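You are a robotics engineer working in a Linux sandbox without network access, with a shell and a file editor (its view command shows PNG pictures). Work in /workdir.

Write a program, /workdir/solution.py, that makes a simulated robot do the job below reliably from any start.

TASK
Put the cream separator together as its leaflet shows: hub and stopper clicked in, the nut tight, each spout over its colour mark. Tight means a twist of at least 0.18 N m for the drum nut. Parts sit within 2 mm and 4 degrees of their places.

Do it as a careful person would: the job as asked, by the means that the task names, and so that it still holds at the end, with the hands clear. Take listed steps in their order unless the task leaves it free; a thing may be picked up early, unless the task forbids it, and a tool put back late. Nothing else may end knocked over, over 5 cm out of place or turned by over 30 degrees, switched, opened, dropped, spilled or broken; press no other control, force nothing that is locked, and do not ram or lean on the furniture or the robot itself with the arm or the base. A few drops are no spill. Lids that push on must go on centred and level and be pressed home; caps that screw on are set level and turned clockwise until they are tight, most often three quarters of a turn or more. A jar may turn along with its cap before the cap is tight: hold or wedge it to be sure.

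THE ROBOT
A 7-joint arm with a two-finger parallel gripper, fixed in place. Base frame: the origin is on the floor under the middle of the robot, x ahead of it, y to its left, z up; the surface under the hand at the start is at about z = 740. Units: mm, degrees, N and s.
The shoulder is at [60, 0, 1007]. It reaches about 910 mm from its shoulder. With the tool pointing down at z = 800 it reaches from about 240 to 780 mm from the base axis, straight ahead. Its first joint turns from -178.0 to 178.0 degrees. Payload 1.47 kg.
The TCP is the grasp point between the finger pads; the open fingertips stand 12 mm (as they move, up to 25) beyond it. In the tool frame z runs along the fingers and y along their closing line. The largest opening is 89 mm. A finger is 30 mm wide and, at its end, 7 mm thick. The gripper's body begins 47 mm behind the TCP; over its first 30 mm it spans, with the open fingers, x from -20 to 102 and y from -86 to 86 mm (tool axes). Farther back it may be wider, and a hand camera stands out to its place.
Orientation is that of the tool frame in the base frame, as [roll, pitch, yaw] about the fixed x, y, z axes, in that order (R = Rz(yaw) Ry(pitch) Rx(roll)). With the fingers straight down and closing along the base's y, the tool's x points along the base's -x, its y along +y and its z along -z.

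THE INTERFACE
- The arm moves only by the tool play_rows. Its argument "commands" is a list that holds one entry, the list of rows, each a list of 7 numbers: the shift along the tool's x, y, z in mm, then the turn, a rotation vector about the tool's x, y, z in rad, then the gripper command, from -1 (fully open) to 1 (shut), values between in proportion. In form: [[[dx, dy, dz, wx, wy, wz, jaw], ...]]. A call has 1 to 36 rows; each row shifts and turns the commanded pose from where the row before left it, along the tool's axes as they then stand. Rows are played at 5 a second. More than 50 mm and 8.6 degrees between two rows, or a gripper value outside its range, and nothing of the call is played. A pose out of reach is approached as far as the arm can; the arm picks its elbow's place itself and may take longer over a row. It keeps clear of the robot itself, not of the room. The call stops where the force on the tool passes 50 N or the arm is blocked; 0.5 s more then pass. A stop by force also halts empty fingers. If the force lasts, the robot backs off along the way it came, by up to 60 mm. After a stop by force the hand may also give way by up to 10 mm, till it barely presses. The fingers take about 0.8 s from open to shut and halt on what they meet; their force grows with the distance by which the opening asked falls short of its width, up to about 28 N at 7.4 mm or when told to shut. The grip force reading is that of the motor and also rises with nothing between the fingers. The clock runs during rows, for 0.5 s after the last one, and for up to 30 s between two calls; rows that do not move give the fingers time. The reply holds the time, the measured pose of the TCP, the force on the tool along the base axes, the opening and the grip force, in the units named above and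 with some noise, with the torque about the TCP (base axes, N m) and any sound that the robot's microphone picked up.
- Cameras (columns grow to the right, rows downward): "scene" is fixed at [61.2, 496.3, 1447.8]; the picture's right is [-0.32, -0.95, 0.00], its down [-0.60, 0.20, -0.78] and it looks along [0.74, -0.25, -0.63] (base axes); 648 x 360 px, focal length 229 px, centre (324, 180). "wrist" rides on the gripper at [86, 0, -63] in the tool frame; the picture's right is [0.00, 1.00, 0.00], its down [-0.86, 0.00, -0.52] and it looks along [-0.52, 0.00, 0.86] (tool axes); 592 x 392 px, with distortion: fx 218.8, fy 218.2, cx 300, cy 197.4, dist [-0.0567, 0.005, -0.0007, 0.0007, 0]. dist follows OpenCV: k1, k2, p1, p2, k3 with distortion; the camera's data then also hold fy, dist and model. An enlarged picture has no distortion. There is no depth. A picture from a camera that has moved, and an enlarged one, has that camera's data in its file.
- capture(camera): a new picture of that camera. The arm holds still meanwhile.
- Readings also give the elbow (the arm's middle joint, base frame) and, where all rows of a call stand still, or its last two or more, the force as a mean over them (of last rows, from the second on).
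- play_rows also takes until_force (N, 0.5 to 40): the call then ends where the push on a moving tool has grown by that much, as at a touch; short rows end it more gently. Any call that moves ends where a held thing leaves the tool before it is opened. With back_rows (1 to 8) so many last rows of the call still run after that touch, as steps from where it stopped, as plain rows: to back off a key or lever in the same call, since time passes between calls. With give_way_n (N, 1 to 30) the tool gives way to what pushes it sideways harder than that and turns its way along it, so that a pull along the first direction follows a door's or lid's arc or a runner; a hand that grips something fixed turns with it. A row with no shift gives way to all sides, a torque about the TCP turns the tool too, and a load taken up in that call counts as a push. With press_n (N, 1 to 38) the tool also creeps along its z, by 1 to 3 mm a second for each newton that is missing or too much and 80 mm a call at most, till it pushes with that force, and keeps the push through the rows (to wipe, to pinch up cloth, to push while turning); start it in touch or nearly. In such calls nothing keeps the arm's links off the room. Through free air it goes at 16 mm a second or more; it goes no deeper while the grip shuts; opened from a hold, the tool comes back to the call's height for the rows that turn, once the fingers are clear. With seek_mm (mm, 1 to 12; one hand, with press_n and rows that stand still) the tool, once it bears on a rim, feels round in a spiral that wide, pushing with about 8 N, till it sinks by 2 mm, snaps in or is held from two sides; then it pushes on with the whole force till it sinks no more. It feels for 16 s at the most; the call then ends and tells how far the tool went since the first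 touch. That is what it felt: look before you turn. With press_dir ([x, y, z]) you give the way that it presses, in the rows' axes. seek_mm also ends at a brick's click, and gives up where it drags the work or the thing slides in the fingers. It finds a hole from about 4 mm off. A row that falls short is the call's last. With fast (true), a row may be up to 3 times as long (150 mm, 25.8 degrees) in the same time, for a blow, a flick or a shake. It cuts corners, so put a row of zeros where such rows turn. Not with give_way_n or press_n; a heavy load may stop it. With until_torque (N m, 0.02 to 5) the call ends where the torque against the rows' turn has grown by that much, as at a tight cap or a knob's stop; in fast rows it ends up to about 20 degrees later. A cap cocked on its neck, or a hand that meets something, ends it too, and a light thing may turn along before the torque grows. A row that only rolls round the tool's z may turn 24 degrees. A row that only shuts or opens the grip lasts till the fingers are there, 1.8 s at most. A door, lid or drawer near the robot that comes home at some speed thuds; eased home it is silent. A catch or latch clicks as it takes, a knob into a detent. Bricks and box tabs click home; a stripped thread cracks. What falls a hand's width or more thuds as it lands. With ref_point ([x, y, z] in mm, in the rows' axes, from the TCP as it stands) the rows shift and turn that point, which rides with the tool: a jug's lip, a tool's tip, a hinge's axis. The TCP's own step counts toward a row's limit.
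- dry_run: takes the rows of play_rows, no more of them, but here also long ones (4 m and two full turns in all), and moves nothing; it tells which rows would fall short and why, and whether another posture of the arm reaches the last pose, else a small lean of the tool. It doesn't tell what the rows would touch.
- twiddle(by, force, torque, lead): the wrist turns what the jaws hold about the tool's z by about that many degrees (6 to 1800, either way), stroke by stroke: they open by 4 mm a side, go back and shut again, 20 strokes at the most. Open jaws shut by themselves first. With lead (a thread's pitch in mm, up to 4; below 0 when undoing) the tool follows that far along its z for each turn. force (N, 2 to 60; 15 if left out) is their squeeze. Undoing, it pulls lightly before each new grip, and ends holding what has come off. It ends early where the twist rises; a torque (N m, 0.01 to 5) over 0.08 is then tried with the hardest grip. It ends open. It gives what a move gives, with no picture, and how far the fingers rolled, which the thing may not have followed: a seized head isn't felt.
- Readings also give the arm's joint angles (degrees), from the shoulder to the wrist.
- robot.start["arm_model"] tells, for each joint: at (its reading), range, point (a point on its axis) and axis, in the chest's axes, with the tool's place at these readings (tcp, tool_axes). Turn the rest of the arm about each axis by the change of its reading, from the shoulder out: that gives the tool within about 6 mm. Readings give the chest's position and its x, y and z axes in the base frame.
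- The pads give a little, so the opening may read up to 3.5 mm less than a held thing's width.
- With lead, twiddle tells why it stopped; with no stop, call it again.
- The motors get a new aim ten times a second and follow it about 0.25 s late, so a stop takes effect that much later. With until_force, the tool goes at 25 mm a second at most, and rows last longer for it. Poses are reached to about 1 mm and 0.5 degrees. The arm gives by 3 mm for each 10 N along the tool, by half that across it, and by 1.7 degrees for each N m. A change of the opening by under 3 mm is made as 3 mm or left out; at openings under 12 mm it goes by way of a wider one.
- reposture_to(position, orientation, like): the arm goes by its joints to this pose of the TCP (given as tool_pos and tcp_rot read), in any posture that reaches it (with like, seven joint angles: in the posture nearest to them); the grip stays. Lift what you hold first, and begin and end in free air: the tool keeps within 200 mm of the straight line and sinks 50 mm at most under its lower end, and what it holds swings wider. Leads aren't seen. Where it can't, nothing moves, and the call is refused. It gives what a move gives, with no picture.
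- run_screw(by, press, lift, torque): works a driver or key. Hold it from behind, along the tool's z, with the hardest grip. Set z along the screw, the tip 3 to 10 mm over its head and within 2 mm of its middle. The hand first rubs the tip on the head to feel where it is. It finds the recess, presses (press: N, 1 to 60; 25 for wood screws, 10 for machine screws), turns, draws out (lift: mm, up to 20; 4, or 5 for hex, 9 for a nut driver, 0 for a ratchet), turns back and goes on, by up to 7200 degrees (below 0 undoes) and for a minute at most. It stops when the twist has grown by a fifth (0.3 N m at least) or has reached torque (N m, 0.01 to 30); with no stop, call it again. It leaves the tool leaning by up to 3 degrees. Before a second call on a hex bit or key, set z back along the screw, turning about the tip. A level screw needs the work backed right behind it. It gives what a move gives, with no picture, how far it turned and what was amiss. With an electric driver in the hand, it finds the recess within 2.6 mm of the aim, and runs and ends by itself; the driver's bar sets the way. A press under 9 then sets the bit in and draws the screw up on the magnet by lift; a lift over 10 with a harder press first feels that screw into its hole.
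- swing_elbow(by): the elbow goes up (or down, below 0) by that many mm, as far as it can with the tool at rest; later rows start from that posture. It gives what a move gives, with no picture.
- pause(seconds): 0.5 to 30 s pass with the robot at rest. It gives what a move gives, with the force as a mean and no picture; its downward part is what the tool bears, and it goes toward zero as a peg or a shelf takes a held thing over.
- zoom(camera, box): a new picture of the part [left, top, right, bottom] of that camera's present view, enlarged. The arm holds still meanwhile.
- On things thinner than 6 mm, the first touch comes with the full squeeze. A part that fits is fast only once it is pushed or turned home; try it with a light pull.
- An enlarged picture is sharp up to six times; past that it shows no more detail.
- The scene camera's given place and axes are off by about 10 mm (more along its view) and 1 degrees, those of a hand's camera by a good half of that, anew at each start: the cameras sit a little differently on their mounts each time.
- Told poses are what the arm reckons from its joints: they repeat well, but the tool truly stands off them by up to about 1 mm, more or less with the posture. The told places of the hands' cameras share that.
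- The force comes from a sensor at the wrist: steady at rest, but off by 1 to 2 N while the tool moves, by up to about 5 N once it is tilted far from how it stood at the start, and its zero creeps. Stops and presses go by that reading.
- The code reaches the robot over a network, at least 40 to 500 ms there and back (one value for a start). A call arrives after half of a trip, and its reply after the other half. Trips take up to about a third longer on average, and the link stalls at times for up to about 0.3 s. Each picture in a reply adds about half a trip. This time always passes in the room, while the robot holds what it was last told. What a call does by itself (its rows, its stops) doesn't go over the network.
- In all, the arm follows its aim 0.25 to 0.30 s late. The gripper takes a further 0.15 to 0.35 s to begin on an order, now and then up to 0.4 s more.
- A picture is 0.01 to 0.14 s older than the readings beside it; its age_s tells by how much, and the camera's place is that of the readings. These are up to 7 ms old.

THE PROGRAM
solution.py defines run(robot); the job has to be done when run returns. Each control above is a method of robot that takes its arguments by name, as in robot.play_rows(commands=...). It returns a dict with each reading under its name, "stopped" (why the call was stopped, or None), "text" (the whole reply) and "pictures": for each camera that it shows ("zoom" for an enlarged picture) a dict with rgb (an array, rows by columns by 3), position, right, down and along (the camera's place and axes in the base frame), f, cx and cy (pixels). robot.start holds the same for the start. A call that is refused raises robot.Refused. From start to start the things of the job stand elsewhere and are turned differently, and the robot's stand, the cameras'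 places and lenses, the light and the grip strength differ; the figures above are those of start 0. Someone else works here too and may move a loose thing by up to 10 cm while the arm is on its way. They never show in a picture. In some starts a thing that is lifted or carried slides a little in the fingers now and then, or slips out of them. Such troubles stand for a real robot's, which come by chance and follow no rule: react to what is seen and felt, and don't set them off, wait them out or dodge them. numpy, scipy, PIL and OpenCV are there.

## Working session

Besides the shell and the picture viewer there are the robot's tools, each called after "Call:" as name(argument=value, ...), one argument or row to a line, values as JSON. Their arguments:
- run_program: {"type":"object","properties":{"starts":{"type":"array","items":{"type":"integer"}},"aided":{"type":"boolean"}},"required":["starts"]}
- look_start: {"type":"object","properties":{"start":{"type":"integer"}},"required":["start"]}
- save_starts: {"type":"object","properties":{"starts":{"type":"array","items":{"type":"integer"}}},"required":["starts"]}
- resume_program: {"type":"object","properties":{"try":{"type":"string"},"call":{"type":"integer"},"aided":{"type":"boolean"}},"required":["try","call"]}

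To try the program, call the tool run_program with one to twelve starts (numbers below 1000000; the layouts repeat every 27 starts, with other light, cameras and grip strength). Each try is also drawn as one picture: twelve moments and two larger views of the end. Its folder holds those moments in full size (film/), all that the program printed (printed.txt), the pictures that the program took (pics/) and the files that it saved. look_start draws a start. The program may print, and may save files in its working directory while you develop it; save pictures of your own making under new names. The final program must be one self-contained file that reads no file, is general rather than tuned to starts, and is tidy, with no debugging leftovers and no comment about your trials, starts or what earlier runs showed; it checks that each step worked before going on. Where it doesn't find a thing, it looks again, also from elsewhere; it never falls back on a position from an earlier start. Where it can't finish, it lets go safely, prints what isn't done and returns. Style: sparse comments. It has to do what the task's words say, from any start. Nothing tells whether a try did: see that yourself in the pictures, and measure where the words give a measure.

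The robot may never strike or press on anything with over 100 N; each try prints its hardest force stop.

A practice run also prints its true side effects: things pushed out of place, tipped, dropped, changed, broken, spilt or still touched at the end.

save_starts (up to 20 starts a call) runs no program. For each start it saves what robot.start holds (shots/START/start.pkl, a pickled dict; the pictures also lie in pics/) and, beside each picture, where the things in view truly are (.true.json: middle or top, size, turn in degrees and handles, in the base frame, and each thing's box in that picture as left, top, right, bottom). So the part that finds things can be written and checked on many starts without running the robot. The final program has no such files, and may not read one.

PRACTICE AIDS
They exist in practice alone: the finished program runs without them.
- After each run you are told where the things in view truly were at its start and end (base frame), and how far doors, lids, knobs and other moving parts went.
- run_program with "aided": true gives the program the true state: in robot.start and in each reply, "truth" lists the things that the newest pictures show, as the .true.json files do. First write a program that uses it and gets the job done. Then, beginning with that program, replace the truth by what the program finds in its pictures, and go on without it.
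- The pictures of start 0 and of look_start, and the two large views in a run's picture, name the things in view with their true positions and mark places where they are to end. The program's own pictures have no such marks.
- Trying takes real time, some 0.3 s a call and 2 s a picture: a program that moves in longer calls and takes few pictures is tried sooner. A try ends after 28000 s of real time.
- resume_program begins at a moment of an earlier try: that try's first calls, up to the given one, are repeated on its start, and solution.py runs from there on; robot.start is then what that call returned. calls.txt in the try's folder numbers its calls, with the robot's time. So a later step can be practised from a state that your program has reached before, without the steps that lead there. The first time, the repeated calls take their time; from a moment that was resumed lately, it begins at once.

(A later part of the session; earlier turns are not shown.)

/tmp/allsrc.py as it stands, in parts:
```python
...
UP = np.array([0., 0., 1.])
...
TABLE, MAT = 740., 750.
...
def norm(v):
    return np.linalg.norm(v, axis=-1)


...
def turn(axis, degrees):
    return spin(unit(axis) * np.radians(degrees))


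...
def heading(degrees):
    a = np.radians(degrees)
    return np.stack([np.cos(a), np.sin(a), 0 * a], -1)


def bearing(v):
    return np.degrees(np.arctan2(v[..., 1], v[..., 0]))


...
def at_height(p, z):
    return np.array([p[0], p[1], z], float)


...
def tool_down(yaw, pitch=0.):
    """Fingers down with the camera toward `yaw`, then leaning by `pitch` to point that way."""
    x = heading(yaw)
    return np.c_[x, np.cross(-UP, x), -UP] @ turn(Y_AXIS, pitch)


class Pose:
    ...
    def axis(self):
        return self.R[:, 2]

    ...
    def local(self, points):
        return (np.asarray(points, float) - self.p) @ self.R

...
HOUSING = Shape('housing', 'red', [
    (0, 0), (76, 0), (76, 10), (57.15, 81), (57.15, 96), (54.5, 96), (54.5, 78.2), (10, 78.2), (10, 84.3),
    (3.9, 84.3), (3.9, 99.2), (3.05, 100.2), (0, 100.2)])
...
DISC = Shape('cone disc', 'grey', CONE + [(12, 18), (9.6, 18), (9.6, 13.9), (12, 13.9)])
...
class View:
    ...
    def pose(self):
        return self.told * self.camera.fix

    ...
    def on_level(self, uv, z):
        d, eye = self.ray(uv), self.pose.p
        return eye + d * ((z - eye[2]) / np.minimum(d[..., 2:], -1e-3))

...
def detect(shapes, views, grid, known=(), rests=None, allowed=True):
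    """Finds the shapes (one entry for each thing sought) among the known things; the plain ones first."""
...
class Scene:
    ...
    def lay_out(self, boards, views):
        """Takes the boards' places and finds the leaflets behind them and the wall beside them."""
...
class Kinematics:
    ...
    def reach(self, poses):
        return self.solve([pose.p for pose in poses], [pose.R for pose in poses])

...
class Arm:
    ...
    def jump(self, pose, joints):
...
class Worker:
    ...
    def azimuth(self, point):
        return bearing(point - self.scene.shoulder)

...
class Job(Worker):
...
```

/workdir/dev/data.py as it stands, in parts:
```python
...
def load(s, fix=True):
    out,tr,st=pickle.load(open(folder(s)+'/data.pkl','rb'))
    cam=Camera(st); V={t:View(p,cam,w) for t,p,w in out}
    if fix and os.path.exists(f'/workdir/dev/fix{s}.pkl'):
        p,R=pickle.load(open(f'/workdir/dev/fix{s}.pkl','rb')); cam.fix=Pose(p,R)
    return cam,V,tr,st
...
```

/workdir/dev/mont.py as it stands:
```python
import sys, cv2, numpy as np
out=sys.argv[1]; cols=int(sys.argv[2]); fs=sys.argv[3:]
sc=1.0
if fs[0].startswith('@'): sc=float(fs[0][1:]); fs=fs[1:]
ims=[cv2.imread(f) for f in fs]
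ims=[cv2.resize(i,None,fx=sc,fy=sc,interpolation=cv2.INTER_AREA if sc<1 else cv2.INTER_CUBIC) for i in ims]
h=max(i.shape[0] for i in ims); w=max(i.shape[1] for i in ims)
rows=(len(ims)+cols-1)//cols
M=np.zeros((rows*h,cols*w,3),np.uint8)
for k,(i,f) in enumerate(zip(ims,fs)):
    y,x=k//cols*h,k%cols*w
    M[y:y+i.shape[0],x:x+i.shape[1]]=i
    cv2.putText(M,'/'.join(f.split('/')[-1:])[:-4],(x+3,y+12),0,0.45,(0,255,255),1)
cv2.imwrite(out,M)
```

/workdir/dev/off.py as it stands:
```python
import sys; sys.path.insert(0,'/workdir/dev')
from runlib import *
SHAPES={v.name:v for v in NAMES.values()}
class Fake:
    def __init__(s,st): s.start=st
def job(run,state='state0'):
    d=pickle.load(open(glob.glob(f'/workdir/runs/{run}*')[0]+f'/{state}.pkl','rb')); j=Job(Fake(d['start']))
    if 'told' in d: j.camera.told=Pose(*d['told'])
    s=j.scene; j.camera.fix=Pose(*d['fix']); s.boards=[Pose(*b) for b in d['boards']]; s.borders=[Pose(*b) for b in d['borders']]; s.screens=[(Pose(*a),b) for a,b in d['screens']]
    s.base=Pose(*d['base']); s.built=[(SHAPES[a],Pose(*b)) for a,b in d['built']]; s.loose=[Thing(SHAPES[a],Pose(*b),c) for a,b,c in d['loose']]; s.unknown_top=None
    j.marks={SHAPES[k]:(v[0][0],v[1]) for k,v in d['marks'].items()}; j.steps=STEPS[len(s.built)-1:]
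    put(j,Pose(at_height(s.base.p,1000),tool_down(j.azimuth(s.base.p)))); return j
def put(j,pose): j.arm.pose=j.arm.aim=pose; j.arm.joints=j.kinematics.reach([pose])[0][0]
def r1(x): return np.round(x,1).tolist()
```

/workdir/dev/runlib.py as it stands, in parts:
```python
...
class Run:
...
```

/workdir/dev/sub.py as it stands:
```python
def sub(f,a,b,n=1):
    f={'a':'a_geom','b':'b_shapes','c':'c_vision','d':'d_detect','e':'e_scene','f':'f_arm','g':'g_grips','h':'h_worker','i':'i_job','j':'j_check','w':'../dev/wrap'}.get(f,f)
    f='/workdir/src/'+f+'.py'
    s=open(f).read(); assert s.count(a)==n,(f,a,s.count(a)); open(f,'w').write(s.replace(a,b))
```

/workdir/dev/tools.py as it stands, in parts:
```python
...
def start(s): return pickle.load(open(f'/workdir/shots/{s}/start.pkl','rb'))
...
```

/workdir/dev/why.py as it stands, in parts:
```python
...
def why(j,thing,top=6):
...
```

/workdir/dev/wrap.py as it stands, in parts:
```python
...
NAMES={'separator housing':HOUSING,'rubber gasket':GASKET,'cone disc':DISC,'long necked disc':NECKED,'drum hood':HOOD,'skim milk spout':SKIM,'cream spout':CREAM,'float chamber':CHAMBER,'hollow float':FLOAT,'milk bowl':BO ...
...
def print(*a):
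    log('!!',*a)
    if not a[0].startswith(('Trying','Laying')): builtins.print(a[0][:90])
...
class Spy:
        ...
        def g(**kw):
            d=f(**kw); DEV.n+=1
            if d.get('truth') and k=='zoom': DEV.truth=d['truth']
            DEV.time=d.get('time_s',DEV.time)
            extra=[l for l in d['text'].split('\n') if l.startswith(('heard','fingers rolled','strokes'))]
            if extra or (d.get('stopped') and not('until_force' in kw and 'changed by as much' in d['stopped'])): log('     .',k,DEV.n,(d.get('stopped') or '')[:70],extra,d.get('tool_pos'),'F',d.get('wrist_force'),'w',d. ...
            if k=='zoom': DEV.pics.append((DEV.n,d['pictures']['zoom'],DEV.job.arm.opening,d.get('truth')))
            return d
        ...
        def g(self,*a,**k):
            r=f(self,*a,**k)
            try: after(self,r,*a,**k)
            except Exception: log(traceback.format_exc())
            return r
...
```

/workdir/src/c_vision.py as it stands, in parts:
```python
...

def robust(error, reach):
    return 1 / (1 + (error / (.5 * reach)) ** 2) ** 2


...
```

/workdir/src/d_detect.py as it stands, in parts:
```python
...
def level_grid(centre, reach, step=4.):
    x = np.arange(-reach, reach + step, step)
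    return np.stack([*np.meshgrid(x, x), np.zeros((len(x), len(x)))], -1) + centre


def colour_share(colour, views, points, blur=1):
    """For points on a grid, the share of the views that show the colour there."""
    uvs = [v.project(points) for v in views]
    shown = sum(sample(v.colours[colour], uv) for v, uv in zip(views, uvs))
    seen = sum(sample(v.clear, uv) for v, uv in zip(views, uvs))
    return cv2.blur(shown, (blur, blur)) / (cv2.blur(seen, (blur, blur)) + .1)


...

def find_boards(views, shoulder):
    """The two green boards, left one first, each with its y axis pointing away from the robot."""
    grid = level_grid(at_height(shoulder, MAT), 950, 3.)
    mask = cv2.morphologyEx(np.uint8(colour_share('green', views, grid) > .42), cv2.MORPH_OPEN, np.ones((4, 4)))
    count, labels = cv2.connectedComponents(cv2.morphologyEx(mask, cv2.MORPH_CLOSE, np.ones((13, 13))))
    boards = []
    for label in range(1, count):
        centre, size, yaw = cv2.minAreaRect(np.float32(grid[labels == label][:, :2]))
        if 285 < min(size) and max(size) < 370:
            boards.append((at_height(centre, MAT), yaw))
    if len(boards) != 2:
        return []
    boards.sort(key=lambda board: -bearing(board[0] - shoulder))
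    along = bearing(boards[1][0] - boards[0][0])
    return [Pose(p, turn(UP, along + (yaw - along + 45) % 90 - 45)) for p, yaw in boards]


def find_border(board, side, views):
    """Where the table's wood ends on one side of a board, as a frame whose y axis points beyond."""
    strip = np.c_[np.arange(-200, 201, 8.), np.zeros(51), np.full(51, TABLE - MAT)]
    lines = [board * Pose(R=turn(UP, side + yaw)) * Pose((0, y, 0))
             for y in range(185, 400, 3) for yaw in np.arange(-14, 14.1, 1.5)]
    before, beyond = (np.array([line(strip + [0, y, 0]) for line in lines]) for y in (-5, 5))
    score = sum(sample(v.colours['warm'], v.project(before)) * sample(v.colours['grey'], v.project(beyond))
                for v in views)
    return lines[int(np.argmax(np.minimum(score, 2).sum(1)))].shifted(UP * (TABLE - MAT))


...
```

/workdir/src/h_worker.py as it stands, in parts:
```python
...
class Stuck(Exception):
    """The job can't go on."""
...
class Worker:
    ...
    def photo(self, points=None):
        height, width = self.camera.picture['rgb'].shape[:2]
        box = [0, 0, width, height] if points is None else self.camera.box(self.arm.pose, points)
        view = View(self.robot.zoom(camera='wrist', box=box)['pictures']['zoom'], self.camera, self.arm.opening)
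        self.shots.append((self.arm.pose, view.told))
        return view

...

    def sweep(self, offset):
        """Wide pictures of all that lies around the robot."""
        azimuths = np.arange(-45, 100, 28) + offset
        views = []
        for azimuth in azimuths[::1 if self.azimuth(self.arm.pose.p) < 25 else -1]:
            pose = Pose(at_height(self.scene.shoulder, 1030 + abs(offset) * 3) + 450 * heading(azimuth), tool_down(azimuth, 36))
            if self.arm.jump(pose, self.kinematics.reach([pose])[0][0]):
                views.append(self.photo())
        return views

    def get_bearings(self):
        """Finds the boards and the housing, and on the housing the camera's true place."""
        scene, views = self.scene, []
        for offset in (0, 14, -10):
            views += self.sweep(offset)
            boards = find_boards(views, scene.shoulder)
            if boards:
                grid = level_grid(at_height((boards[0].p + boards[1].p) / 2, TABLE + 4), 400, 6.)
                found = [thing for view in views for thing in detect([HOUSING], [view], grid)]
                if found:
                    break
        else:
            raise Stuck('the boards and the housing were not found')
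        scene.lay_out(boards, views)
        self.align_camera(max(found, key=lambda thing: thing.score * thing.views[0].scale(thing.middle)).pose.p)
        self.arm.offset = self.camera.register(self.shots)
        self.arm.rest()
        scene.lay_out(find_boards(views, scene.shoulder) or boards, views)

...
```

```bash
cd /workdir && cat dev/sub.py dev/tools.py | head -60; cat > /tmp/e.py <<'E'
from sub import *
s=open('/workdir/src/d_detect.py').read()
a=s.index('def find_boards'); b=s.index('def find_border')
s=s[:a]+'''def find_boards(views, shoulder):
    """The two green boards, left one first, each with its y axis pointing away from the robot."""
    grid, square = level_grid(at_height(shoulder, MAT), 950), level_grid(np.zeros(3), 240)
    green, wood = (np.float32(colour_share(colour, views, grid)) for colour in ('green', 'warm'))
    yaws, scores, boards = np.arange(0, 90, 1.5), [], []
    for yaw in yaws:
        out = np.abs(square @ turn(UP, yaw)).max(-1)
        inside, beside = np.float32(out < 162), np.float32((out >= 162) & (out < 190))
        scores.append((cv2.filter2D(green - .5 * wood, -1, inside) - cv2.filter2D(green, -1, beside)) / inside.sum())
    score, best = np.max(scores, 0), np.argmax(scores, 0)
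    for _ in range(2):
        spot = np.unravel_index(np.argmax(score), score.shape)
        if score[spot] < .1:
            return []
        boards.append((grid[spot], yaws[best[spot]]))
        score[np.abs(norm(grid - grid[spot]) - 550) > 120] = 0
    boards.sort(key=lambda board: -bearing(board[0] - shoulder))
    along = bearing(boards[1][0] - boards[0][0])
    return [Pose(p, turn(UP, along + (yaw - along + 45) % 90 - 45)) for p, yaw in boards]


'''+s[b:]
open('/workdir/src/d_detect.py','w').write(s)
E
./py /tmp/e.py; cat > /tmp/a.py <<'E'
from off import *
import json
for name in ('049_start7','049_start8','049_start10','049_start0','049_start5','049_start13'):
    r=Run(name); ks=sorted(r.pics); j=Job(Fake(r.d['start'])); sh=j.scene.shoulder
    t=time.time(); b=find_boards([r[k] for k in ks[:6]],sh); print(name,[(r1(x.p[:2]),round(bearing(x.R[:,0]))) for x in b],round(time.time()-t,1))
for n in range(30):
    st=pickle.load(open(f'/workdir/shots/{n}/start.pkl','rb')); j=Job(Fake(st)); sh=j.scene.shoulder
    v=View(st['pictures']['scene'],j.camera,88.); v.clear=np.pad(np.ones(np.array(v.rgb.shape[:2])-4,np.float32),2)
    b=find_boards([v],sh)
    tr=[t for f in glob.glob(f'/workdir/shots/{n}/pics/*.true.json') for t in (lambda d:d if isinstance(d,list) else d.get('things',[]))(json.load(open(f))) if 'board' in t['name'] or 'housing' in t['name']]
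    print(n,[(np.round(x.p[:2]).astype(int).tolist(),round(bearing(x.R[:,0]))) for x in b],{t['name'][:5]:t['centre'][:2] for t in tr}, 'hand',round(j.azimuth(j.arm.pose.p)))
E
sed -i '1a import time' /tmp/a.py; ./py /tmp/a.py
```

```text
def sub(f,a,b,n=1):
    f={'a':'a_geom','b':'b_shapes','c':'c_vision','d':'d_detect','e':'e_scene','f':'f_arm','g':'g_grips','h':'h_worker','i':'i_job','j':'j_check','w':'../dev/wrap'}.get(f,f)
    f='/workdir/src/'+f+'.py'
    s=open(f).read(); assert s.count(a)==n,(f,a,s.count(a)); open(f,'w').write(s.replace(a,b))
import sys, pickle, glob, time
import numpy as np, cv2
def load_src():
    g={}
    code=''.join(open(f).read() for f in sorted(glob.glob('/workdir/src/*.py')))
    open('/tmp/allsrc.py','w').write(code)
    exec(compile(code,'/tmp/allsrc.py','exec'),g); return g
G=load_src(); globals().update({k:v for k,v in G.items() if not k.startswith('__')})
def start(s): return pickle.load(open(f'/workdir/shots/{s}/start.pkl','rb'))
def overlay(view, items, k=2, crop=None):
    im=cv2.resize(np.clip(view.rgb,0,255).astype(np.uint8)[...,::-1],None,fx=k,fy=k,interpolation=cv2.INTER_CUBIC)
    al=[]
    for sh,po in items:
        p,uv,n,w=view.outline(sh,po)
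        al.append(uv)
        for (u,v),ww in zip(uv,w):
            cv2.circle(im,(int(((u+.5)*k-.5)*16),int(((v+.5)*k-.5)*16)),14,(255,0,255) if ww>.55 else (255,255,0),-1,cv2.LINE_AA,4)
    if crop and len(np.vstack(al)):
        uv=np.vstack(al)*k; c=(uv.min(0)+uv.max(0))/2; h=max((uv.max(0)-uv.min(0)).max()*.6,10)
        M=np.array([[crop/2/h,0,crop/2-c[0]*crop/2/h],[0,crop/2/h,crop/2-c[1]*crop/2/h]])
        im=cv2.warpAffine(im,M,(crop,crop),flags=cv2.INTER_LINEAR)
    return im
def grid(ims,cols,out='/tmp/m.png',labels=None):
    h=max(i.shape[0] for i in ims); w=max(i.shape[1] for i in ims); rows=(len(ims)+cols-1)//cols
    M=np.zeros((rows*h,cols*w,3),np.uint8)
    for k,i in enumerate(ims):
        y,x=k//cols*h,k%cols*w; M[y:y+i.shape[0],x:x+i.shape[1]]=i
        if labels: cv2.putText(M,str(labels[k]),(x+3,y+13),0,0.45,(0,255,255),1)
    cv2.imwrite(out,M)
049_start7 [([146.0, 630.1], -48), ([530.0, 238.1], -43)] 1.1
049_start8 [([238.1, 530.1], -40), ([650.1, 150.1], -46)] 0.9
049_start10 [([534.0, 306.0], -96), ([486.0, -286.0], -84)] 0.9
049_start0 [([498.0, 302.0], -87), ([498.0, -274.0], -87)] 1.0
049_start5 [([114.0, 598.0], -42), ([510.0, 182.0], -48)] 0.9
049_start13 [([213.8, 546.0], -44), ([601.8, 158.0], -41)] 1.0
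0 [] {'separ': [500.0, 22.0]} hand -44
1 [([490, 254], -90), ([470, -314], -90)] {'separ': [516.0, -34.0]} hand 47
2 [([514, 254], -93), ([470, -318], -90)] {'separ': [490.0, -35.0]} hand -37
3 [([190, 550], -45), ([602, 142], -44)] {'separ': [421.0, 381.0]} hand 41
4 [([558, 294], -92), ([594, -278], -102)] {'separ': [540.0, 23.0]} hand 46
5 [([122, 606], -42), ([510, 190], -50)] {'separ': [295.0, 392.0]} hand 12
6 [([558, 362], -87), ([638, -170], -38)] {'separ': [590.0, 65.0]} hand 51
7 [([158, 634], -48), ([542, 214], -48)] {'separ': [314.0, 419.0]} hand 54
8 [] {'separ': [442.0, 322.0]} hand 60
9 [([198, 570], -46), ([578, 158], -40)] {'separ': [371.0, 393.0]} hand 73
10 [([530, 294], -96), ([474, -302], -82)] {'separ': [490.0, 15.0]} hand 54
11 [([514, 318], -92), ([686, -246], -88)] {'separ': [458.0, 61.0]} hand 6
12 [([538, 390], -90), ([542, -186], -94)] {'separ': [548.0, 118.0]} hand -1
13 [([210, 542], -42), ([590, 150], -42)] {'separ': [422.0, 375.0]} hand 38
14 [([134, 554], -43), ([514, 182], -42)] {'separ': [321.0, 353.0]} hand 95
15 [([214, 558], -42), ([630, 150], -51)] {'separ': [407.0, 357.0]} hand 37
16 [([446, 266], -84), ([478, -298], -92)] {'separ': [440.0, -35.0]} hand -45
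17 [] {'separ': [484.0, 377.0]} hand 32
18 [([558, 310], -90), ([562, -254], -88)] {'separ': [538.0, 76.0]} hand 17
19 [([426, 302], -90), ([434, -262], -92)] {'separ': [446.0, 19.0]} hand 47
20 [([430, 270], -92), ([470, -238], -42)] {'separ': [435.0, -27.0]} hand -31
21 [([498, 330], -92), ([566, -238], -92)] {'separ': [406.0, 54.0]} hand 61
22 [([454, 278], -90), ([470, -270], -94)] {'separ': [426.0, 28.0]} hand -24
23 [] {'separ': [407.0, 428.0]} hand 76
24 [([486, 386], -88), ([506, -162], -97)] {'separ': [524.0, 121.0]} hand 38
25 [([442, 198], -90), ([450, -354], -96)] {'separ': [408.0, -72.0]} hand -32
26 [([158, 510], -46), ([566, 118], -48)] {'separ': [371.0, 322.0]} hand 22
27 [] {'separ': [500.0, 22.0]} hand 32
28 [([502, 262], -93), ([466, -310], -92)] {'separ': [516.0, -34.0]} hand 8
29 [([510, 242], -93), ([470, -318], -92)] {'separ': [490.0, -35.0]} hand 17
```

```bash
cd /workdir && cat > /tmp/a.py <<'E'
from off import *
import json
for n in range(30):
    st=pickle.load(open(f'/workdir/shots/{n}/start.pkl','rb')); j=Job(Fake(st)); sh=j.scene.shoulder
    v=View(st['pictures']['scene'],j.camera,88.); v.clear=np.pad(np.ones(np.array(v.rgb.shape[:2])-4,np.float32),2)
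    tr=[t for f in glob.glob(f'/workdir/shots/{n}/pics/*.true.json') for t in (lambda d:d if isinstance(d,list) else d.get('things',[]))(json.load(open(f))) if 'housing' in t['name']]
    grid=level_grid(at_height(sh,MAT),800); g=colour_share('green',[v],grid,9)>.5
    print(n,round(j.azimuth(np.array(tr[0]['centre']))),'axis',round(j.azimuth(v.on_level(v.centre,TABLE))),'green',round(j.azimuth(grid[g].mean(0))),g.sum(),np.round(v.pose.p),'hand',round(j.azimuth(j.arm.pose.p)),np.round(j.arm.pose.p))
E
./py /tmp/a.py
```

```text
0 3 axis 15 green 27 4519 [  61.  496. 1448.] hand -44 [ 380. -313. 1080.]
1 -4 axis -21 green 3 8246 [ 228. -494. 1287.] hand 47 [ 349.  304. 1103.]
2 -5 axis -10 green 10 6859 [  56. -491. 1286.] hand -37 [ 418. -273. 1049.]
3 47 axis 52 green 63 11629 [ 401.  647. 1444.] hand 41 [ 374.  273. 1093.]
4 3 axis 20 green 9 7561 [ 401.  492. 1286.] hand 46 [ 353.  300. 1104.]
5 59 axis 51 green 64 6316 [  55.  496. 1444.] hand 12 [ 385.   71. 1064.]
6 7 axis 44 green 22 5730 [  52.  493. 1444.] hand 51 [ 369.  386. 1114.]
7 59 axis 73 green 57 8588 [  56.  652. 1284.] hand 54 [ 355.  399. 1094.]
8 40 axis 51 green 58 5164 [ 225.  646. 1285.] hand 60 [ 246.  325. 1043.]
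9 52 axis 69 green 63 6735 [ 397.  646. 1443.] hand 73 [ 192.  429. 1018.]
10 2 axis 21 green 20 5572 [ 404.  495. 1445.] hand 54 [ 318.  360. 1038.]
11 9 axis -1 green 18 6931 [  56.  491. 1288.] hand 6 [ 458.   45. 1100.]
12 14 axis 9 green 17 7805 [  57.  492. 1288.] hand -1 [ 388.   -4. 1069.]
13 46 axis 93 green 57 5479 [ 218. -486. 1294.] hand 38 [ 441.  301. 1017.]
14 54 axis 74 green 71 6264 [ 219.  645. 1442.] hand 95 [  26.  425. 1046.]
15 46 axis 44 green 61 8186 [ 400.  642. 1285.] hand 37 [ 390.  248. 1060.]
16 -5 axis 32 green 32 8740 [ 397.  493. 1445.] hand -45 [ 399. -342. 1083.]
17 42 axis 32 green 69 6091 [ 219. -490. 1446.] hand 32 [ 446.  242. 1089.]
18 9 axis 67 green 19 6736 [  51.  492. 1445.] hand 17 [ 461.  126. 1019.]
19 3 axis -150 green 12 7327 [  49.  491. 1445.] hand 47 [ 393.  361. 1060.]
20 -4 axis 4 green 17 5049 [ 407.  640. 1289.] hand -31 [ 385. -194. 1106.]
21 9 axis 37 green 26 8187 [ 396.  641. 1447.] hand 61 [ 270.  372. 1060.]
22 4 axis 14 green 17 6172 [ 220.  492. 1445.] hand -24 [ 433. -165. 1028.]
23 51 axis 70 green 74 4641 [  57.  653. 1285.] hand 76 [ 146.  337. 1032.]
24 15 axis 32 green 29 5785 [  54.  492. 1286.] hand 38 [ 443.  298. 1020.]
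25 -12 axis 45 green 18 9337 [ 396.  494. 1444.] hand -32 [ 404. -211. 1047.]
26 46 axis 52 green 49 9145 [  56.  498. 1444.] hand 22 [ 371.  124. 1056.]
27 3 axis 6 green 21 5652 [  58.  492. 1288.] hand 32 [ 409.  218. 1070.]
28 -4 axis -3 green 19 8942 [ 406. -493. 1447.] hand 8 [ 389.   45. 1110.]
29 -5 axis -24 green 10 5474 [ 231. -497. 1287.] hand 17 [ 387.  100. 1073.]
```

```bash
cd /workdir && cat > /tmp/e.py <<'E'
from sub import *
s=open('/workdir/src/h_worker.py').read()
a=s.index('    def sweep('); b=s.index('        scene.lay_out(boards, views)\n')
s=s[:a]+'''    def sweep(self, azimuths, height):
        """Wide pictures of the table, looking out from the robot."""
        views = []
        for azimuth in sorted(azimuths, key=lambda azimuth: abs(azimuth - self.azimuth(self.arm.pose.p))):
            pose = Pose(at_height(self.scene.shoulder, height) + 450 * heading(azimuth), tool_down(azimuth, 36))
            if self.arm.jump(pose, self.kinematics.reach([pose])[0][0]):
                views.append(self.photo())
        return views

    def get_bearings(self):
        """Finds the boards and the housing, and on the housing the camera's true place."""
        scene, views = self.scene, []
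        grid, overview = level_grid(at_height(scene.shoulder, MAT), 800), SceneView(self.robot.start, self.camera)
        green = grid[colour_share('green', [overview], grid, 9) > .5]
        middle = self.azimuth(np.median(np.vstack([green, self.arm.pose.p]), 0))
        for spread, height in (24, 1030), (12, 1075), (32, 1060):
            views += self.sweep([middle - spread, middle, middle + spread], height)
            views += self.sweep([self.azimuth(board.p) for board in find_boards(views, scene.shoulder)], height + 20)
            boards = find_boards(views, scene.shoulder)
            if boards:
                grid = level_grid(at_height((boards[0].p + boards[1].p) / 2, TABLE + 4), 400, 6.)
                found = [thing for view in views for thing in detect([HOUSING], [view], grid)]
                if found:
                    break
        else:
            raise Stuck('the boards and the housing were not found')
'''+s[b:]
open('/workdir/src/h_worker.py','w').write(s)
sub('c','''def robust(error, reach):''','''class SceneView(View):
    """The fixed camera's picture at the start."""

    def __init__(self, start, camera):
        super().__init__(start['pictures']['scene'], camera, 0)
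        self.clear = np.pad(np.ones(self.size[::-1] - 4, np.float32), 2)


def robust(error, reach):''')
E
./py /tmp/e.py; cat > /tmp/a.py <<'E'
from off import *
o=[]
for n in range(30):
    st=pickle.load(open(f'/workdir/shots/{n}/start.pkl','rb')); j=Job(Fake(st)); sh=j.scene.shoulder
    grid=level_grid(at_height(sh,MAT),800); g=grid[colour_share('green',[SceneView(st,j.camera)],grid,9)>.5]
    o.append(round(j.azimuth(np.median(g,0))))
print(o)
E
./py /tmp/a.py; dev/lg 049_start5 150 215 | cut -c1-200; dev/lg 049_start18 70 105 | cut -c1-200
```

```text
[32, 19, 22, 71, 19, 76, 30, 63, 65, 71, 29, 27, 28, 63, 77, 64, 30, 62, 25, 26, 31, 29, 26, 75, 36, 22, 57, 28, 25, 23]
[151] held 0.81 shift [-0.0,-0.0,0.0] turn 0.1 err [0.7,-1.3,-0.6] tilt 0.2/0
[151] tower True 0.59 [295.8,390.7,739.6] err [0.8,-1.3,-0.3] tilt 0.0/0
[154] lowered True [[0.2,0.3,8.5]] F [-0.1,0.4,0.8] w 49.6
[162] touch 112.0 -0.5
[163] == MOUNTED cone disc 94 call 163
[163] plan cone disc cost 1.1 w 50 lean 0 tool tilt 0 [125.6,517.6,776.6]
[166] confirm cone disc moved 8.4 0.84 err [0.9,-0.9,-0.0] tilt 0.0/0
[166] plan cone disc cost 0.7 w 50 lean 0 tool tilt 0 [127.9,519.1,768.6]
[168] confirm cone disc moved 0.2 0.90 err [0.9,-0.7,-0.0] tilt 0.0/0
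[172] !! Trying again: the fingers did not get round the cone disc.
[177] search ['cone disc'] [('cone disc',[128.2,519.0,760.5],'0.51','err [1.2,-1.0,1.5] tilt 3.0/0')]
[177] plan cone disc cost 0.9 w 50 lean 0 tool tilt 0 [10.5,680.7,776.6]
[180] confirm cone disc moved 0.6 0.98 err [0.8,-0.7,-0.0] tilt 0.0/0
[184] gripped w 49.6 short -3.2
[188] held 0.73 shift [-0.4,0.1,0.4] turn 1.0 err [0.7,0.1,-0.3] tilt 0.8/1
[188] tower True 0.61 [295.7,391.0,739.6] err [0.7,-1.0,-0.3] tilt 0.0/0
[190] held 0.75 shift [0.0,0.1,0.0] turn 0.1 err [1.1,0.0,-0.4] tilt 0.3/0
[190] tower True 0.62 [296.0,390.9,739.6] err [1.0,-1.1,-0.3] tilt 0.0/0
[192] lowered True [[0.5,0.5,30.6]] F [-0.1,0.2,0.6] w 49.6
[200] touch 117.0 -0.4
[201] == MOUNTED cone disc 99 call 201
[201] plan cone disc cost 1.2 w 50 lean 0 tool tilt 3 [127.8,518.8,770.1]
[205] confirm cone disc moved 1.5 0.93 err [1.0,-0.7,-0.0] tilt 0.0/0
[209] !! Trying again: the fingers did not get round the cone disc.
[214] search ['cone disc'] [('cone disc',[128.2,518.8,761.1],'0.49','err [1.2,-1.2,2.1] tilt 3.6/0')]
[214] plan cone disc cost 5.2 w 50 lean 0 tool tilt 4 [127.7,518.4,770.7]
[76] tower True 0.28 [538.1,77.4,739.4] err [0.1,1.4,-0.5] tilt 0.0/0
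[76] survey; boards [([540.7,340.5],-89.8),([547.6,-209.0],-86.7)] screens [[-6.1,234.7],[6.6,282.0],[330.8,-19.8]]
[76] skim milk spout [447.2,-114.7,771.0] 0.71 err [-0.4,1.0,0.0] tilt 0.0/0 yaw -0.5
[76] cream spout [452.9,-266.7,771.0] 0.70 err [0.6,1.0,0.0] tilt 0.0/0 yaw -0.5
[76] milk bowl [617.2,-164.8,783.0] 0.62 err [0.2,1.2,0.0] tilt 0.0/0
[76] float chamber [668.2,507.2,763.9] 0.68 err [-0.8,1.2,0.9] tilt 7.4/8
[76] float [707.9,-356.0,758.7] 0.77 err [-0.1,1.0,0.7] tilt 1.1/0
[76] hub [683.5,173.8,759.8] 0.57 err [-0.5,0.8,0.8] tilt 107.3/108
[76] cone disc [530.9,211.5,767.0] 0.68 err [-0.1,1.5,0.0] tilt 0.0/0
[76] stopper [596.8,-396.4,751.1] 0.61 no truth
[76] hood [697.6,326.9,777.0] 0.58 err [-0.4,0.9,0.0] tilt 0.0/0
[76] long necked disc [479.8,472.5,762.0] 0.62 err [-0.2,1.5,0.0] tilt 0.0/0
[76] gasket [430.4,296.8,760.0] 0.52 err [-0.6,0.8,0.0] tilt 0.0/0
[76] cone disc [398.3,517.1,756.6] 0.54 err [-0.7,2.1,1.6] tilt 20.3/16
[76] cone disc [371.4,371.0,756.5] 0.53 err [-0.6,1.0,-0.5] tilt 19.9/19
[76] cone disc [612.6,320.7,759.0] 0.51 err [-0.4,1.7,0.0] tilt 0.0/0
[76] nut [389.9,177.0,756.0] 0.55 err [-0.1,1.0,-0.0] tilt 0.0/1
[76] cone disc [529.5,339.4,759.0] 0.44 err [-0.5,1.4,0.0] tilt 0.0/0
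[76] plan hub cost 16.1 w 18 lean 96 tool tilt 37 [690.1,163.5,777.4]
[80] confirm hub moved 0.5 0.62 err [-0.6,0.8,0.8] tilt 107.4/108
[86] !! Trying again: the fingers did not get round the hub.
[91] search ['hub'] [('hub',[683.9,174.3,759.7],'0.55','err [-0.1,1.3,0.7] tilt 107.9/108')]
[91] plan hub cost 20.4 w 18 lean 96 tool tilt 37 [690.6,164.2,777.4]
[95] confirm hub moved 0.6 0.54 err [-0.3,1.2,0.6] tilt 107.6/108
[101] !! Trying again: the fingers did not get round the hub.
```

```bash
cd /workdir && ./py - <<'E'
from sub import *
sub('h',"np.median(np.vstack([green, self.arm.pose.p]), 0)","np.vstack([green, self.arm.pose.p]).mean(0)")
E
cat > dev/mv.py <<'E'
from off import *
r=Run(sys.argv[1]); a,b=int(sys.argv[2]),int(sys.argv[3])
for m in r.d['moves']:
    if a<=m[0]<=b: print(m[0],m[1],'from',r1(m[2]),'to',r1(m[4]),'at',r1(m[6]),'F',r1(m[8]),(m[9] or '')[:60])
E
./py dev/mv.py 049_start5 166 172;./py dev/mv.py 049_start5 205 209; ./py dev/mv.py 049_start5 264 266; ./py dev/mv.py 049_start18 80 86; ./py dev/mv.py 049_start13 521 530; dev/lg 049_start13 515 565 | cut -c1-170; ls runs/049_start5/o16* runs/049_start18/o08* runs/049_start13/o5[2-6]* runs/049_start6/o2[23]*
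```

```text
167 move from [125.2, 517.5, 831.5] to [127.9, 519.1, 823.6] at [127.9, 518.8, 823.3] F [-0.2, 0.2, 0.5] 
169 feel from [127.9, 518.8, 823.3] to [127.9, 519.3, 775.6] at [128.2, 519.8, 775.9] F [0.1, 0.2, 0.5] 
170 move from [128.2, 519.8, 775.9] to [127.9, 519.3, 775.6] at [127.6, 518.8, 776.1] F [0.1, 0.2, 0.4] 
171 feel from [127.6, 518.8, 776.1] to [127.9, 519.3, 765.7] at [127.6, 519.4, 771.1] F [0.1, 0.6, 0.5] stopped in row 7: the force on the tool changed by as much a
172 move from [127.6, 519.4, 771.1] to [127.6, 519.4, 826.1] at [127.9, 518.6, 826.3] F [0.1, 0.2, 0.3] 
206 feel from [125.4, 517.5, 824.6] to [128.0, 519.3, 775.6] at [128.1, 518.9, 775.7] F [-0.2, 0.4, 0.6] 
207 move from [128.1, 518.9, 775.7] to [128.0, 519.3, 775.6] at [128.2, 519.0, 776.0] F [-0.1, 0.5, 0.1] 
208 feel from [128.2, 519.0, 776.0] to [128.0, 519.3, 765.7] at [127.8, 519.2, 771.3] F [0.4, 0.0, 0.9] stopped in row 6: the force on the tool changed by as much a
209 move from [127.8, 519.2, 771.3] to [127.8, 519.2, 826.3] at [127.6, 519.0, 827.0] F [0.2, 0.6, 0.4] 
264 move from [128.3, 519.0, 779.3] to [128.2, 519.4, 779.6] at [128.2, 519.0, 779.5] F [0.0, 0.4, 0.5] 
265 feel from [128.2, 519.0, 779.5] to [128.2, 519.4, 769.7] at [128.3, 519.2, 779.1] F [0.0, 0.2, 0.9] stopped in row 4: the force on the tool changed by as much a
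266 move from [128.3, 519.2, 779.1] to [128.3, 519.2, 834.1] at [127.8, 518.9, 834.1] F [0.0, 0.7, 0.1] 
81 feel from [700.0, 132.3, 821.0] to [691.3, 159.6, 783.0] at [691.5, 159.8, 782.8] F [-0.9, -0.8, 0.0] 
82 move from [691.5, 159.8, 782.8] to [691.3, 159.6, 783.0] at [691.6, 159.1, 782.7] F [-1.0, -0.7, 0.0] 
83 feel from [691.6, 159.1, 782.7] to [690.0, 163.6, 777.4] at [690.2, 163.3, 777.0] F [-0.6, -0.4, 0.0] 
86 move from [690.2, 163.5, 776.9] to [700.4, 132.1, 821.3] at [700.2, 131.6, 821.1] F [-0.7, -0.5, -0.2] 
523 move from [425.4, 444.7, 1105.8] to [759.5, 229.1, 822.6] at [759.4, 228.2, 822.0] F [-0.7, -0.2, -0.5] 
524 feel from [759.4, 228.2, 822.0] to [773.4, 202.6, 808.4] at [773.7, 201.8, 808.6] F [-0.8, 0.1, -0.4] 
526 feel from [773.7, 201.8, 808.6] to [774.3, 236.6, 774.9] at [775.0, 235.9, 777.3] F [0.5, -1.6, 2.3] 
527 move from [775.0, 235.9, 777.3] to [774.3, 236.6, 774.9] at [775.1, 235.9, 777.3] F [-0.3, -2.7, 4.3] 
528 feel from [775.1, 235.9, 777.3] to [774.4, 241.6, 770.1] at [774.2, 235.8, 777.2] F [-0.7, 0.7, 1.9] stopped in row 3: the force on the tool changed by as much a
529 move from [774.2, 235.8, 777.2] to [773.4, 196.2, 815.4] at [772.6, 194.9, 814.1] F [-0.8, -0.2, -0.7] 
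[516] nudge 75 [0.0,0.0,188.0]
[521] tower True 0.40 [422.4,374.6,739.6] err [0.4,-0.4,-0.3] tilt 0.0/0
[521] gauge [(-45,29),(43,29)] err [0.2,-0.4,-0.3] skim mi -0.3+0.6 cream s -0.4+0.5 float c -0.1-0.2 milk bo +0.2+0.2
[521] == MOUNTED milk bowl 188 call 521
[521] plan stopper None
[521] plan stopper cost 3.2 w 22 lean 144 tool tilt 46 [774.3,241.9,770.0]
[525] confirm stopper moved 0.8 0.60 err [0.0,-1.5,-0.5] tilt 98.1/98
[529] !! Trying again: the fingers did not get round the stopper.
[534] search ['stopper'] [('stopper',[774.0,224.8,754.0],'0.67','err [-0.0,-1.2,-1.0] tilt 98.2/98')]
[534] plan stopper None
[534] plan stopper cost 6.3 w 22 lean 144 tool tilt 46 [774.5,240.9,769.6]
[538] confirm stopper moved 0.8 0.66 err [0.1,-1.2,-0.5] tilt 98.1/98
[542] !! Trying again: the fingers did not get round the stopper.
[547] search ['stopper'] [('stopper',[773.9,224.5,754.2],'0.65','err [-0.1,-1.5,-0.8] tilt 97.9/98')]
[547] plan stopper None
[547] plan stopper cost 10.5 w 22 lean 150 tool tilt 52 [774.3,238.6,768.9]
[551] confirm stopper moved 0.5 0.64 err [0.1,-1.8,-0.3] tilt 97.7/98
[553] !! Trying again: the fingers did not get round the stopper.
[558] search ['stopper'] [('stopper',[774.7,223.5,753.4],'0.68','err [0.7,-1.5,-1.6] tilt 98.2/98')]
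[558] plan stopper None
[558] plan stopper cost 14.6 w 22 lean 150 tool tilt 52 [774.8,237.7,768.1]
[562] confirm stopper moved 1.2 0.67 err [0.8,-1.8,-0.3] tilt 97.8/98
[564] !! Trying again: the fingers did not get round the stopper.
runs/049_start13/o521_tower.jpg
runs/049_start13/o525_see_stopper.jpg
runs/049_start13/o538_see_stopper.jpg
runs/049_start13/o551_see_stopper.jpg
runs/049_start13/o562_see_stopper.jpg
runs/049_start18/o080_see_hub.jpg
runs/049_start5/o166_see_cone_disc.jpg
runs/049_start5/o168_see_cone_disc.jpg
runs/049_start6/o221_tower.jpg
runs/049_start6/o223_tower.jpg
```

```bash
cd /workdir && python3 dev/mont.py /tmp/m.png 2 runs/049_start5/o168_see_cone_disc.jpg runs/049_start18/o080_see_hub.jpg runs/049_start13/o525_see_stopper.jpg runs/049_start5/o205_see_cone_disc.jpg; grep -h -A3 "^8[3-6] " runs/049_start18/calls.txt | head; grep -n "w [0-9]" runs/049_start18/log.txt | head -5
```

```text
83 226.6 s play_rows
84 228.1 s play_rows
85 229.4 s play_rows
86 231.4 s play_rows
87 233.4 s play_rows
88 239.0 s play_rows
89 239.2 s zoom
21:[ 179| 76]   plan hub cost 16.1 w 18 lean 96 tool tilt 37 [690.1, 163.5, 777.4] q [3, 58, 0, 65, 38, 72, 127]
25:[ 243| 91]   plan hub cost 20.4 w 18 lean 96 tool tilt 37 [690.6, 164.2, 777.4] q [3, 58, 0, 66, 38, 72, 127]
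29:[ 281|106]   plan hub cost 24.9 w 18 lean 96 tool tilt 37 [690.1, 164.0, 777.2] q [3, 57, 0, 66, 38, 72, 127]
33:[ 320|121]   plan hub cost 29.2 w 18 lean 96 tool tilt 37 [690.4, 163.8, 778.1] q [3, 57, 0, 66, 38, 72, 127]
37:[ 359|136]   plan hub cost 32.0 w 18 lean 96 tool tilt 38 [691.2, 164.3, 778.6] q [3, 56, 0, 68, 39, 70, 125]
```

View /tmp/m.png

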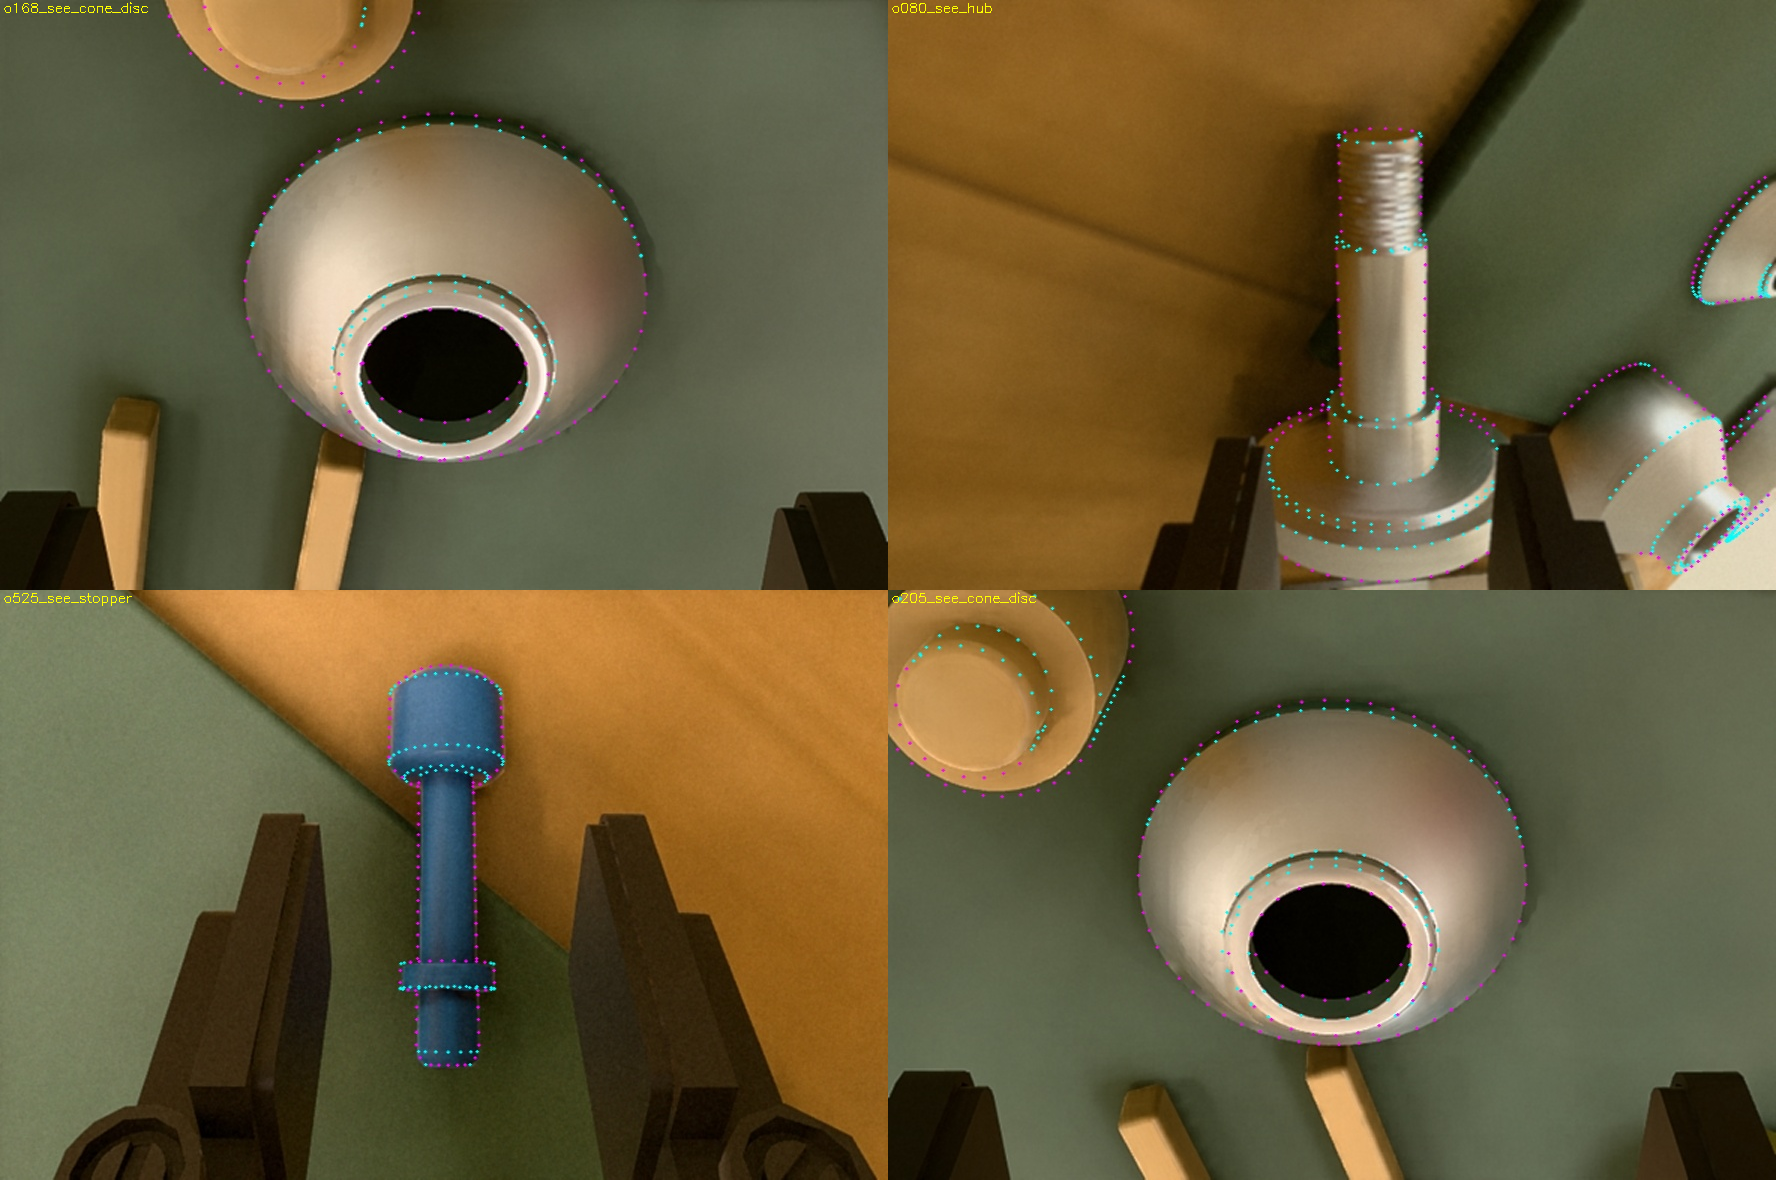

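```bash
cd /workdir && cat dev/why.py; ls runs/049_start6/state*; cat > /tmp/a.py <<'E'
from why import *
j=job('049_start6','state234')
for t in j.scene.loose: print(t.shape.name,r1(t.middle),r1(t.pose.tilt),r1(j.scene.boards[0].local(t.middle)),r1(t.pose.axis@j.scene.boards[0].R))
t=[t for t in j.scene.loose if t.shape is DISC][0]
why(j,t)
E
./py /tmp/a.py; ls runs/049_start6/pics | tail -5
```

```text
from off import *
def why(j,thing,top=6):
    ways,room,cloud=grasps(thing),Room(j.scene,thing),thing.cloud
    print(thing.shape.name,r1(thing.middle),'tilt %.0f az %.0f'%(thing.pose.tilt,wrap(bearing(thing.pose.axis)-j.azimuth(thing.middle))),'clear %.1f'%room.clearance(cloud),'near',[(o.shape.name,on) for o,on in j.in_the_way(thing)])
    sunk=room.clearance(cloud)*(room.clearance(cloud)<2.5)
    tools=[thing.pose*w.tool for w in ways]; q,costs=j.effort(tools,[t.shifted(UP*50) for t in tools],[t.shifted(-55*t.axis) for t in tools]); rows=[]
    for i,w in enumerate(ways):
        if not np.isfinite(costs[i]): continue
        g=w.grip; t=tools[i].shifted(tools[i].axis*(finger_tip(g.width)-finger_tip(g.opening))); L=j.kinematics.links(q[i])
        gap,floor=room.gaps(t,g.opening,links=L); own=Room.nearest(cloud,t,hand_boxes(g.opening)); back=min(min(room.gaps(t.shifted(-d*t.axis),g.opening)) for d in (25,55))
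        f=floor-sunk+1.6 if g.shallow else floor-.3
        rows.append((min(gap,f,own-1,back),'gap %.1f (no arm %.1f) floor %.1f own %.1f back %.1f lean %.0f tilt %.0f w %g h %g'%(gap,room.gaps(t,g.opening)[0],floor,own,back,angle(w.tool.axis,-UP),angle(t.axis,-UP),g.width,g.height)))
    rows.sort(key=lambda r:-r[0]); print(len(ways),'ways',len(rows),'reachable',sum(r[0]>0 for r in rows),'free')
    for r in rows[:top]: print('  ',r[1])
runs/049_start6/state0.pkl
runs/049_start6/state119.pkl
runs/049_start6/state139.pkl
runs/049_start6/state164.pkl
runs/049_start6/state188.pkl
runs/049_start6/state211.pkl
runs/049_start6/state234.pkl
skim milk spout [515.9, -117.6, 770.3] 0.1 [475.0, -109.8, 20.3] [-0.0, -0.0, 1.0]
cream spout [525.5, -269.4, 771.0] 0.0 [627.1, -110.0, 21.0] [-0.0, 0.0, 1.0]
float chamber [757.3, 489.5, 763.8] 9.7 [-115.2, 170.4, 13.8] [-0.0, 0.2, 1.0]
milk bowl [747.5, -165.6, 782.6] 0.9 [537.9, 118.2, 32.6] [0.0, 0.0, 1.0]
float [680.9, -319.6, 758.0] 0.0 [687.3, 41.8, 8.0] [-0.0, -0.0, 1.0]
long necked disc [481.7, 399.5, 770.0] 0.0 [-43.2, -110.5, 20.0] [0.0, -0.0, 1.0]
stopper [748.0, -365.0, 754.8] 70.6 [736.9, 105.8, 4.8] [-0.9, -0.2, 0.3]
nut [467.8, 197.7, 756.0] 0.0 [157.2, -137.4, 6.0] [-0.0, -0.0, 1.0]
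cone disc [607.8, 549.3, 757.4] 9.8 [-184.6, 25.1, 7.4] [-0.2, 0.0, 1.0]
hood [780.3, 334.8, 771.9] 12.1 [40.6, 183.3, 21.9] [-0.0, 0.2, 1.0]
cone disc [607.8, 549.3, 757.4] tilt 10 az 42 clear 1.0 near []
504 ways 0 reachable 0 free
311_zoom.png
313_zoom.json
313_zoom.png
315_zoom.json
315_zoom.png
```

```bash
cd /workdir && cat > /tmp/a.py <<'E'
from off import *
import json
for n in range(27):
    T={}
    for f in glob.glob(f'/workdir/shots/{n}/pics/*.true.json'):
        d=json.load(open(f)); d=d if isinstance(d,list) else d['things']
        for t in d: T[t['name'],tuple(t['centre'])]=t
    o=[]
    for t in T.values():
        r=np.hypot(t['centre'][0]-60,t['centre'][1])
        if t['name'] in NAMES and r>(690 if 'disc' in t['name'] or 'nut' in t['name'] else 750): o.append('%s %d/%d'%(t['name'].split()[-1] if 'long' not in t['name'] else 'blue',r,t['tilt']))
    print(n,len(T),', '.join(o))
j=job('049_start6','state234')
for r in range(700,880,20):
    print(r,[l for l in range(-10,70,2) if np.isfinite(j.kinematics.reach([Pose((60+r,0,768),tool_down(0,l))])[1][0])][:1],end='; ')
E
./py /tmp/a.py
```

```text
0 16 
1 16 
2 16 
3 16 chamber 758/10, float 781/22
4 16 float 777/0
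5 16 chamber 807/7
6 16 disc 774/14, hood 794/12, chamber 851/9
7 16 disc 698/0, chamber 802/0
8 16 chamber 776/7
9 16 disc 702/0, chamber 831/6, float 751/22
10 16 
11 16 chamber 769/7
12 16 disc 703/0, chamber 812/7
13 16 chamber 750/9
14 16 disc 718/0, chamber 754/8
15 16 disc 717/16
16 16 
17 16 chamber 779/0
18 16 chamber 791/8
19 16 
20 16 
21 16 
22 16 
23 16 disc 730/20, disc 700/0, hood 801/0, chamber 825/0, hub 750/100
24 16 chamber 786/10
25 16 
26 16 
700 [-4]; 720 [0]; 740 [4]; 760 [10]; 780 [14]; 800 [20]; 820 [26]; 840 [32]; 860 [42]; 
```

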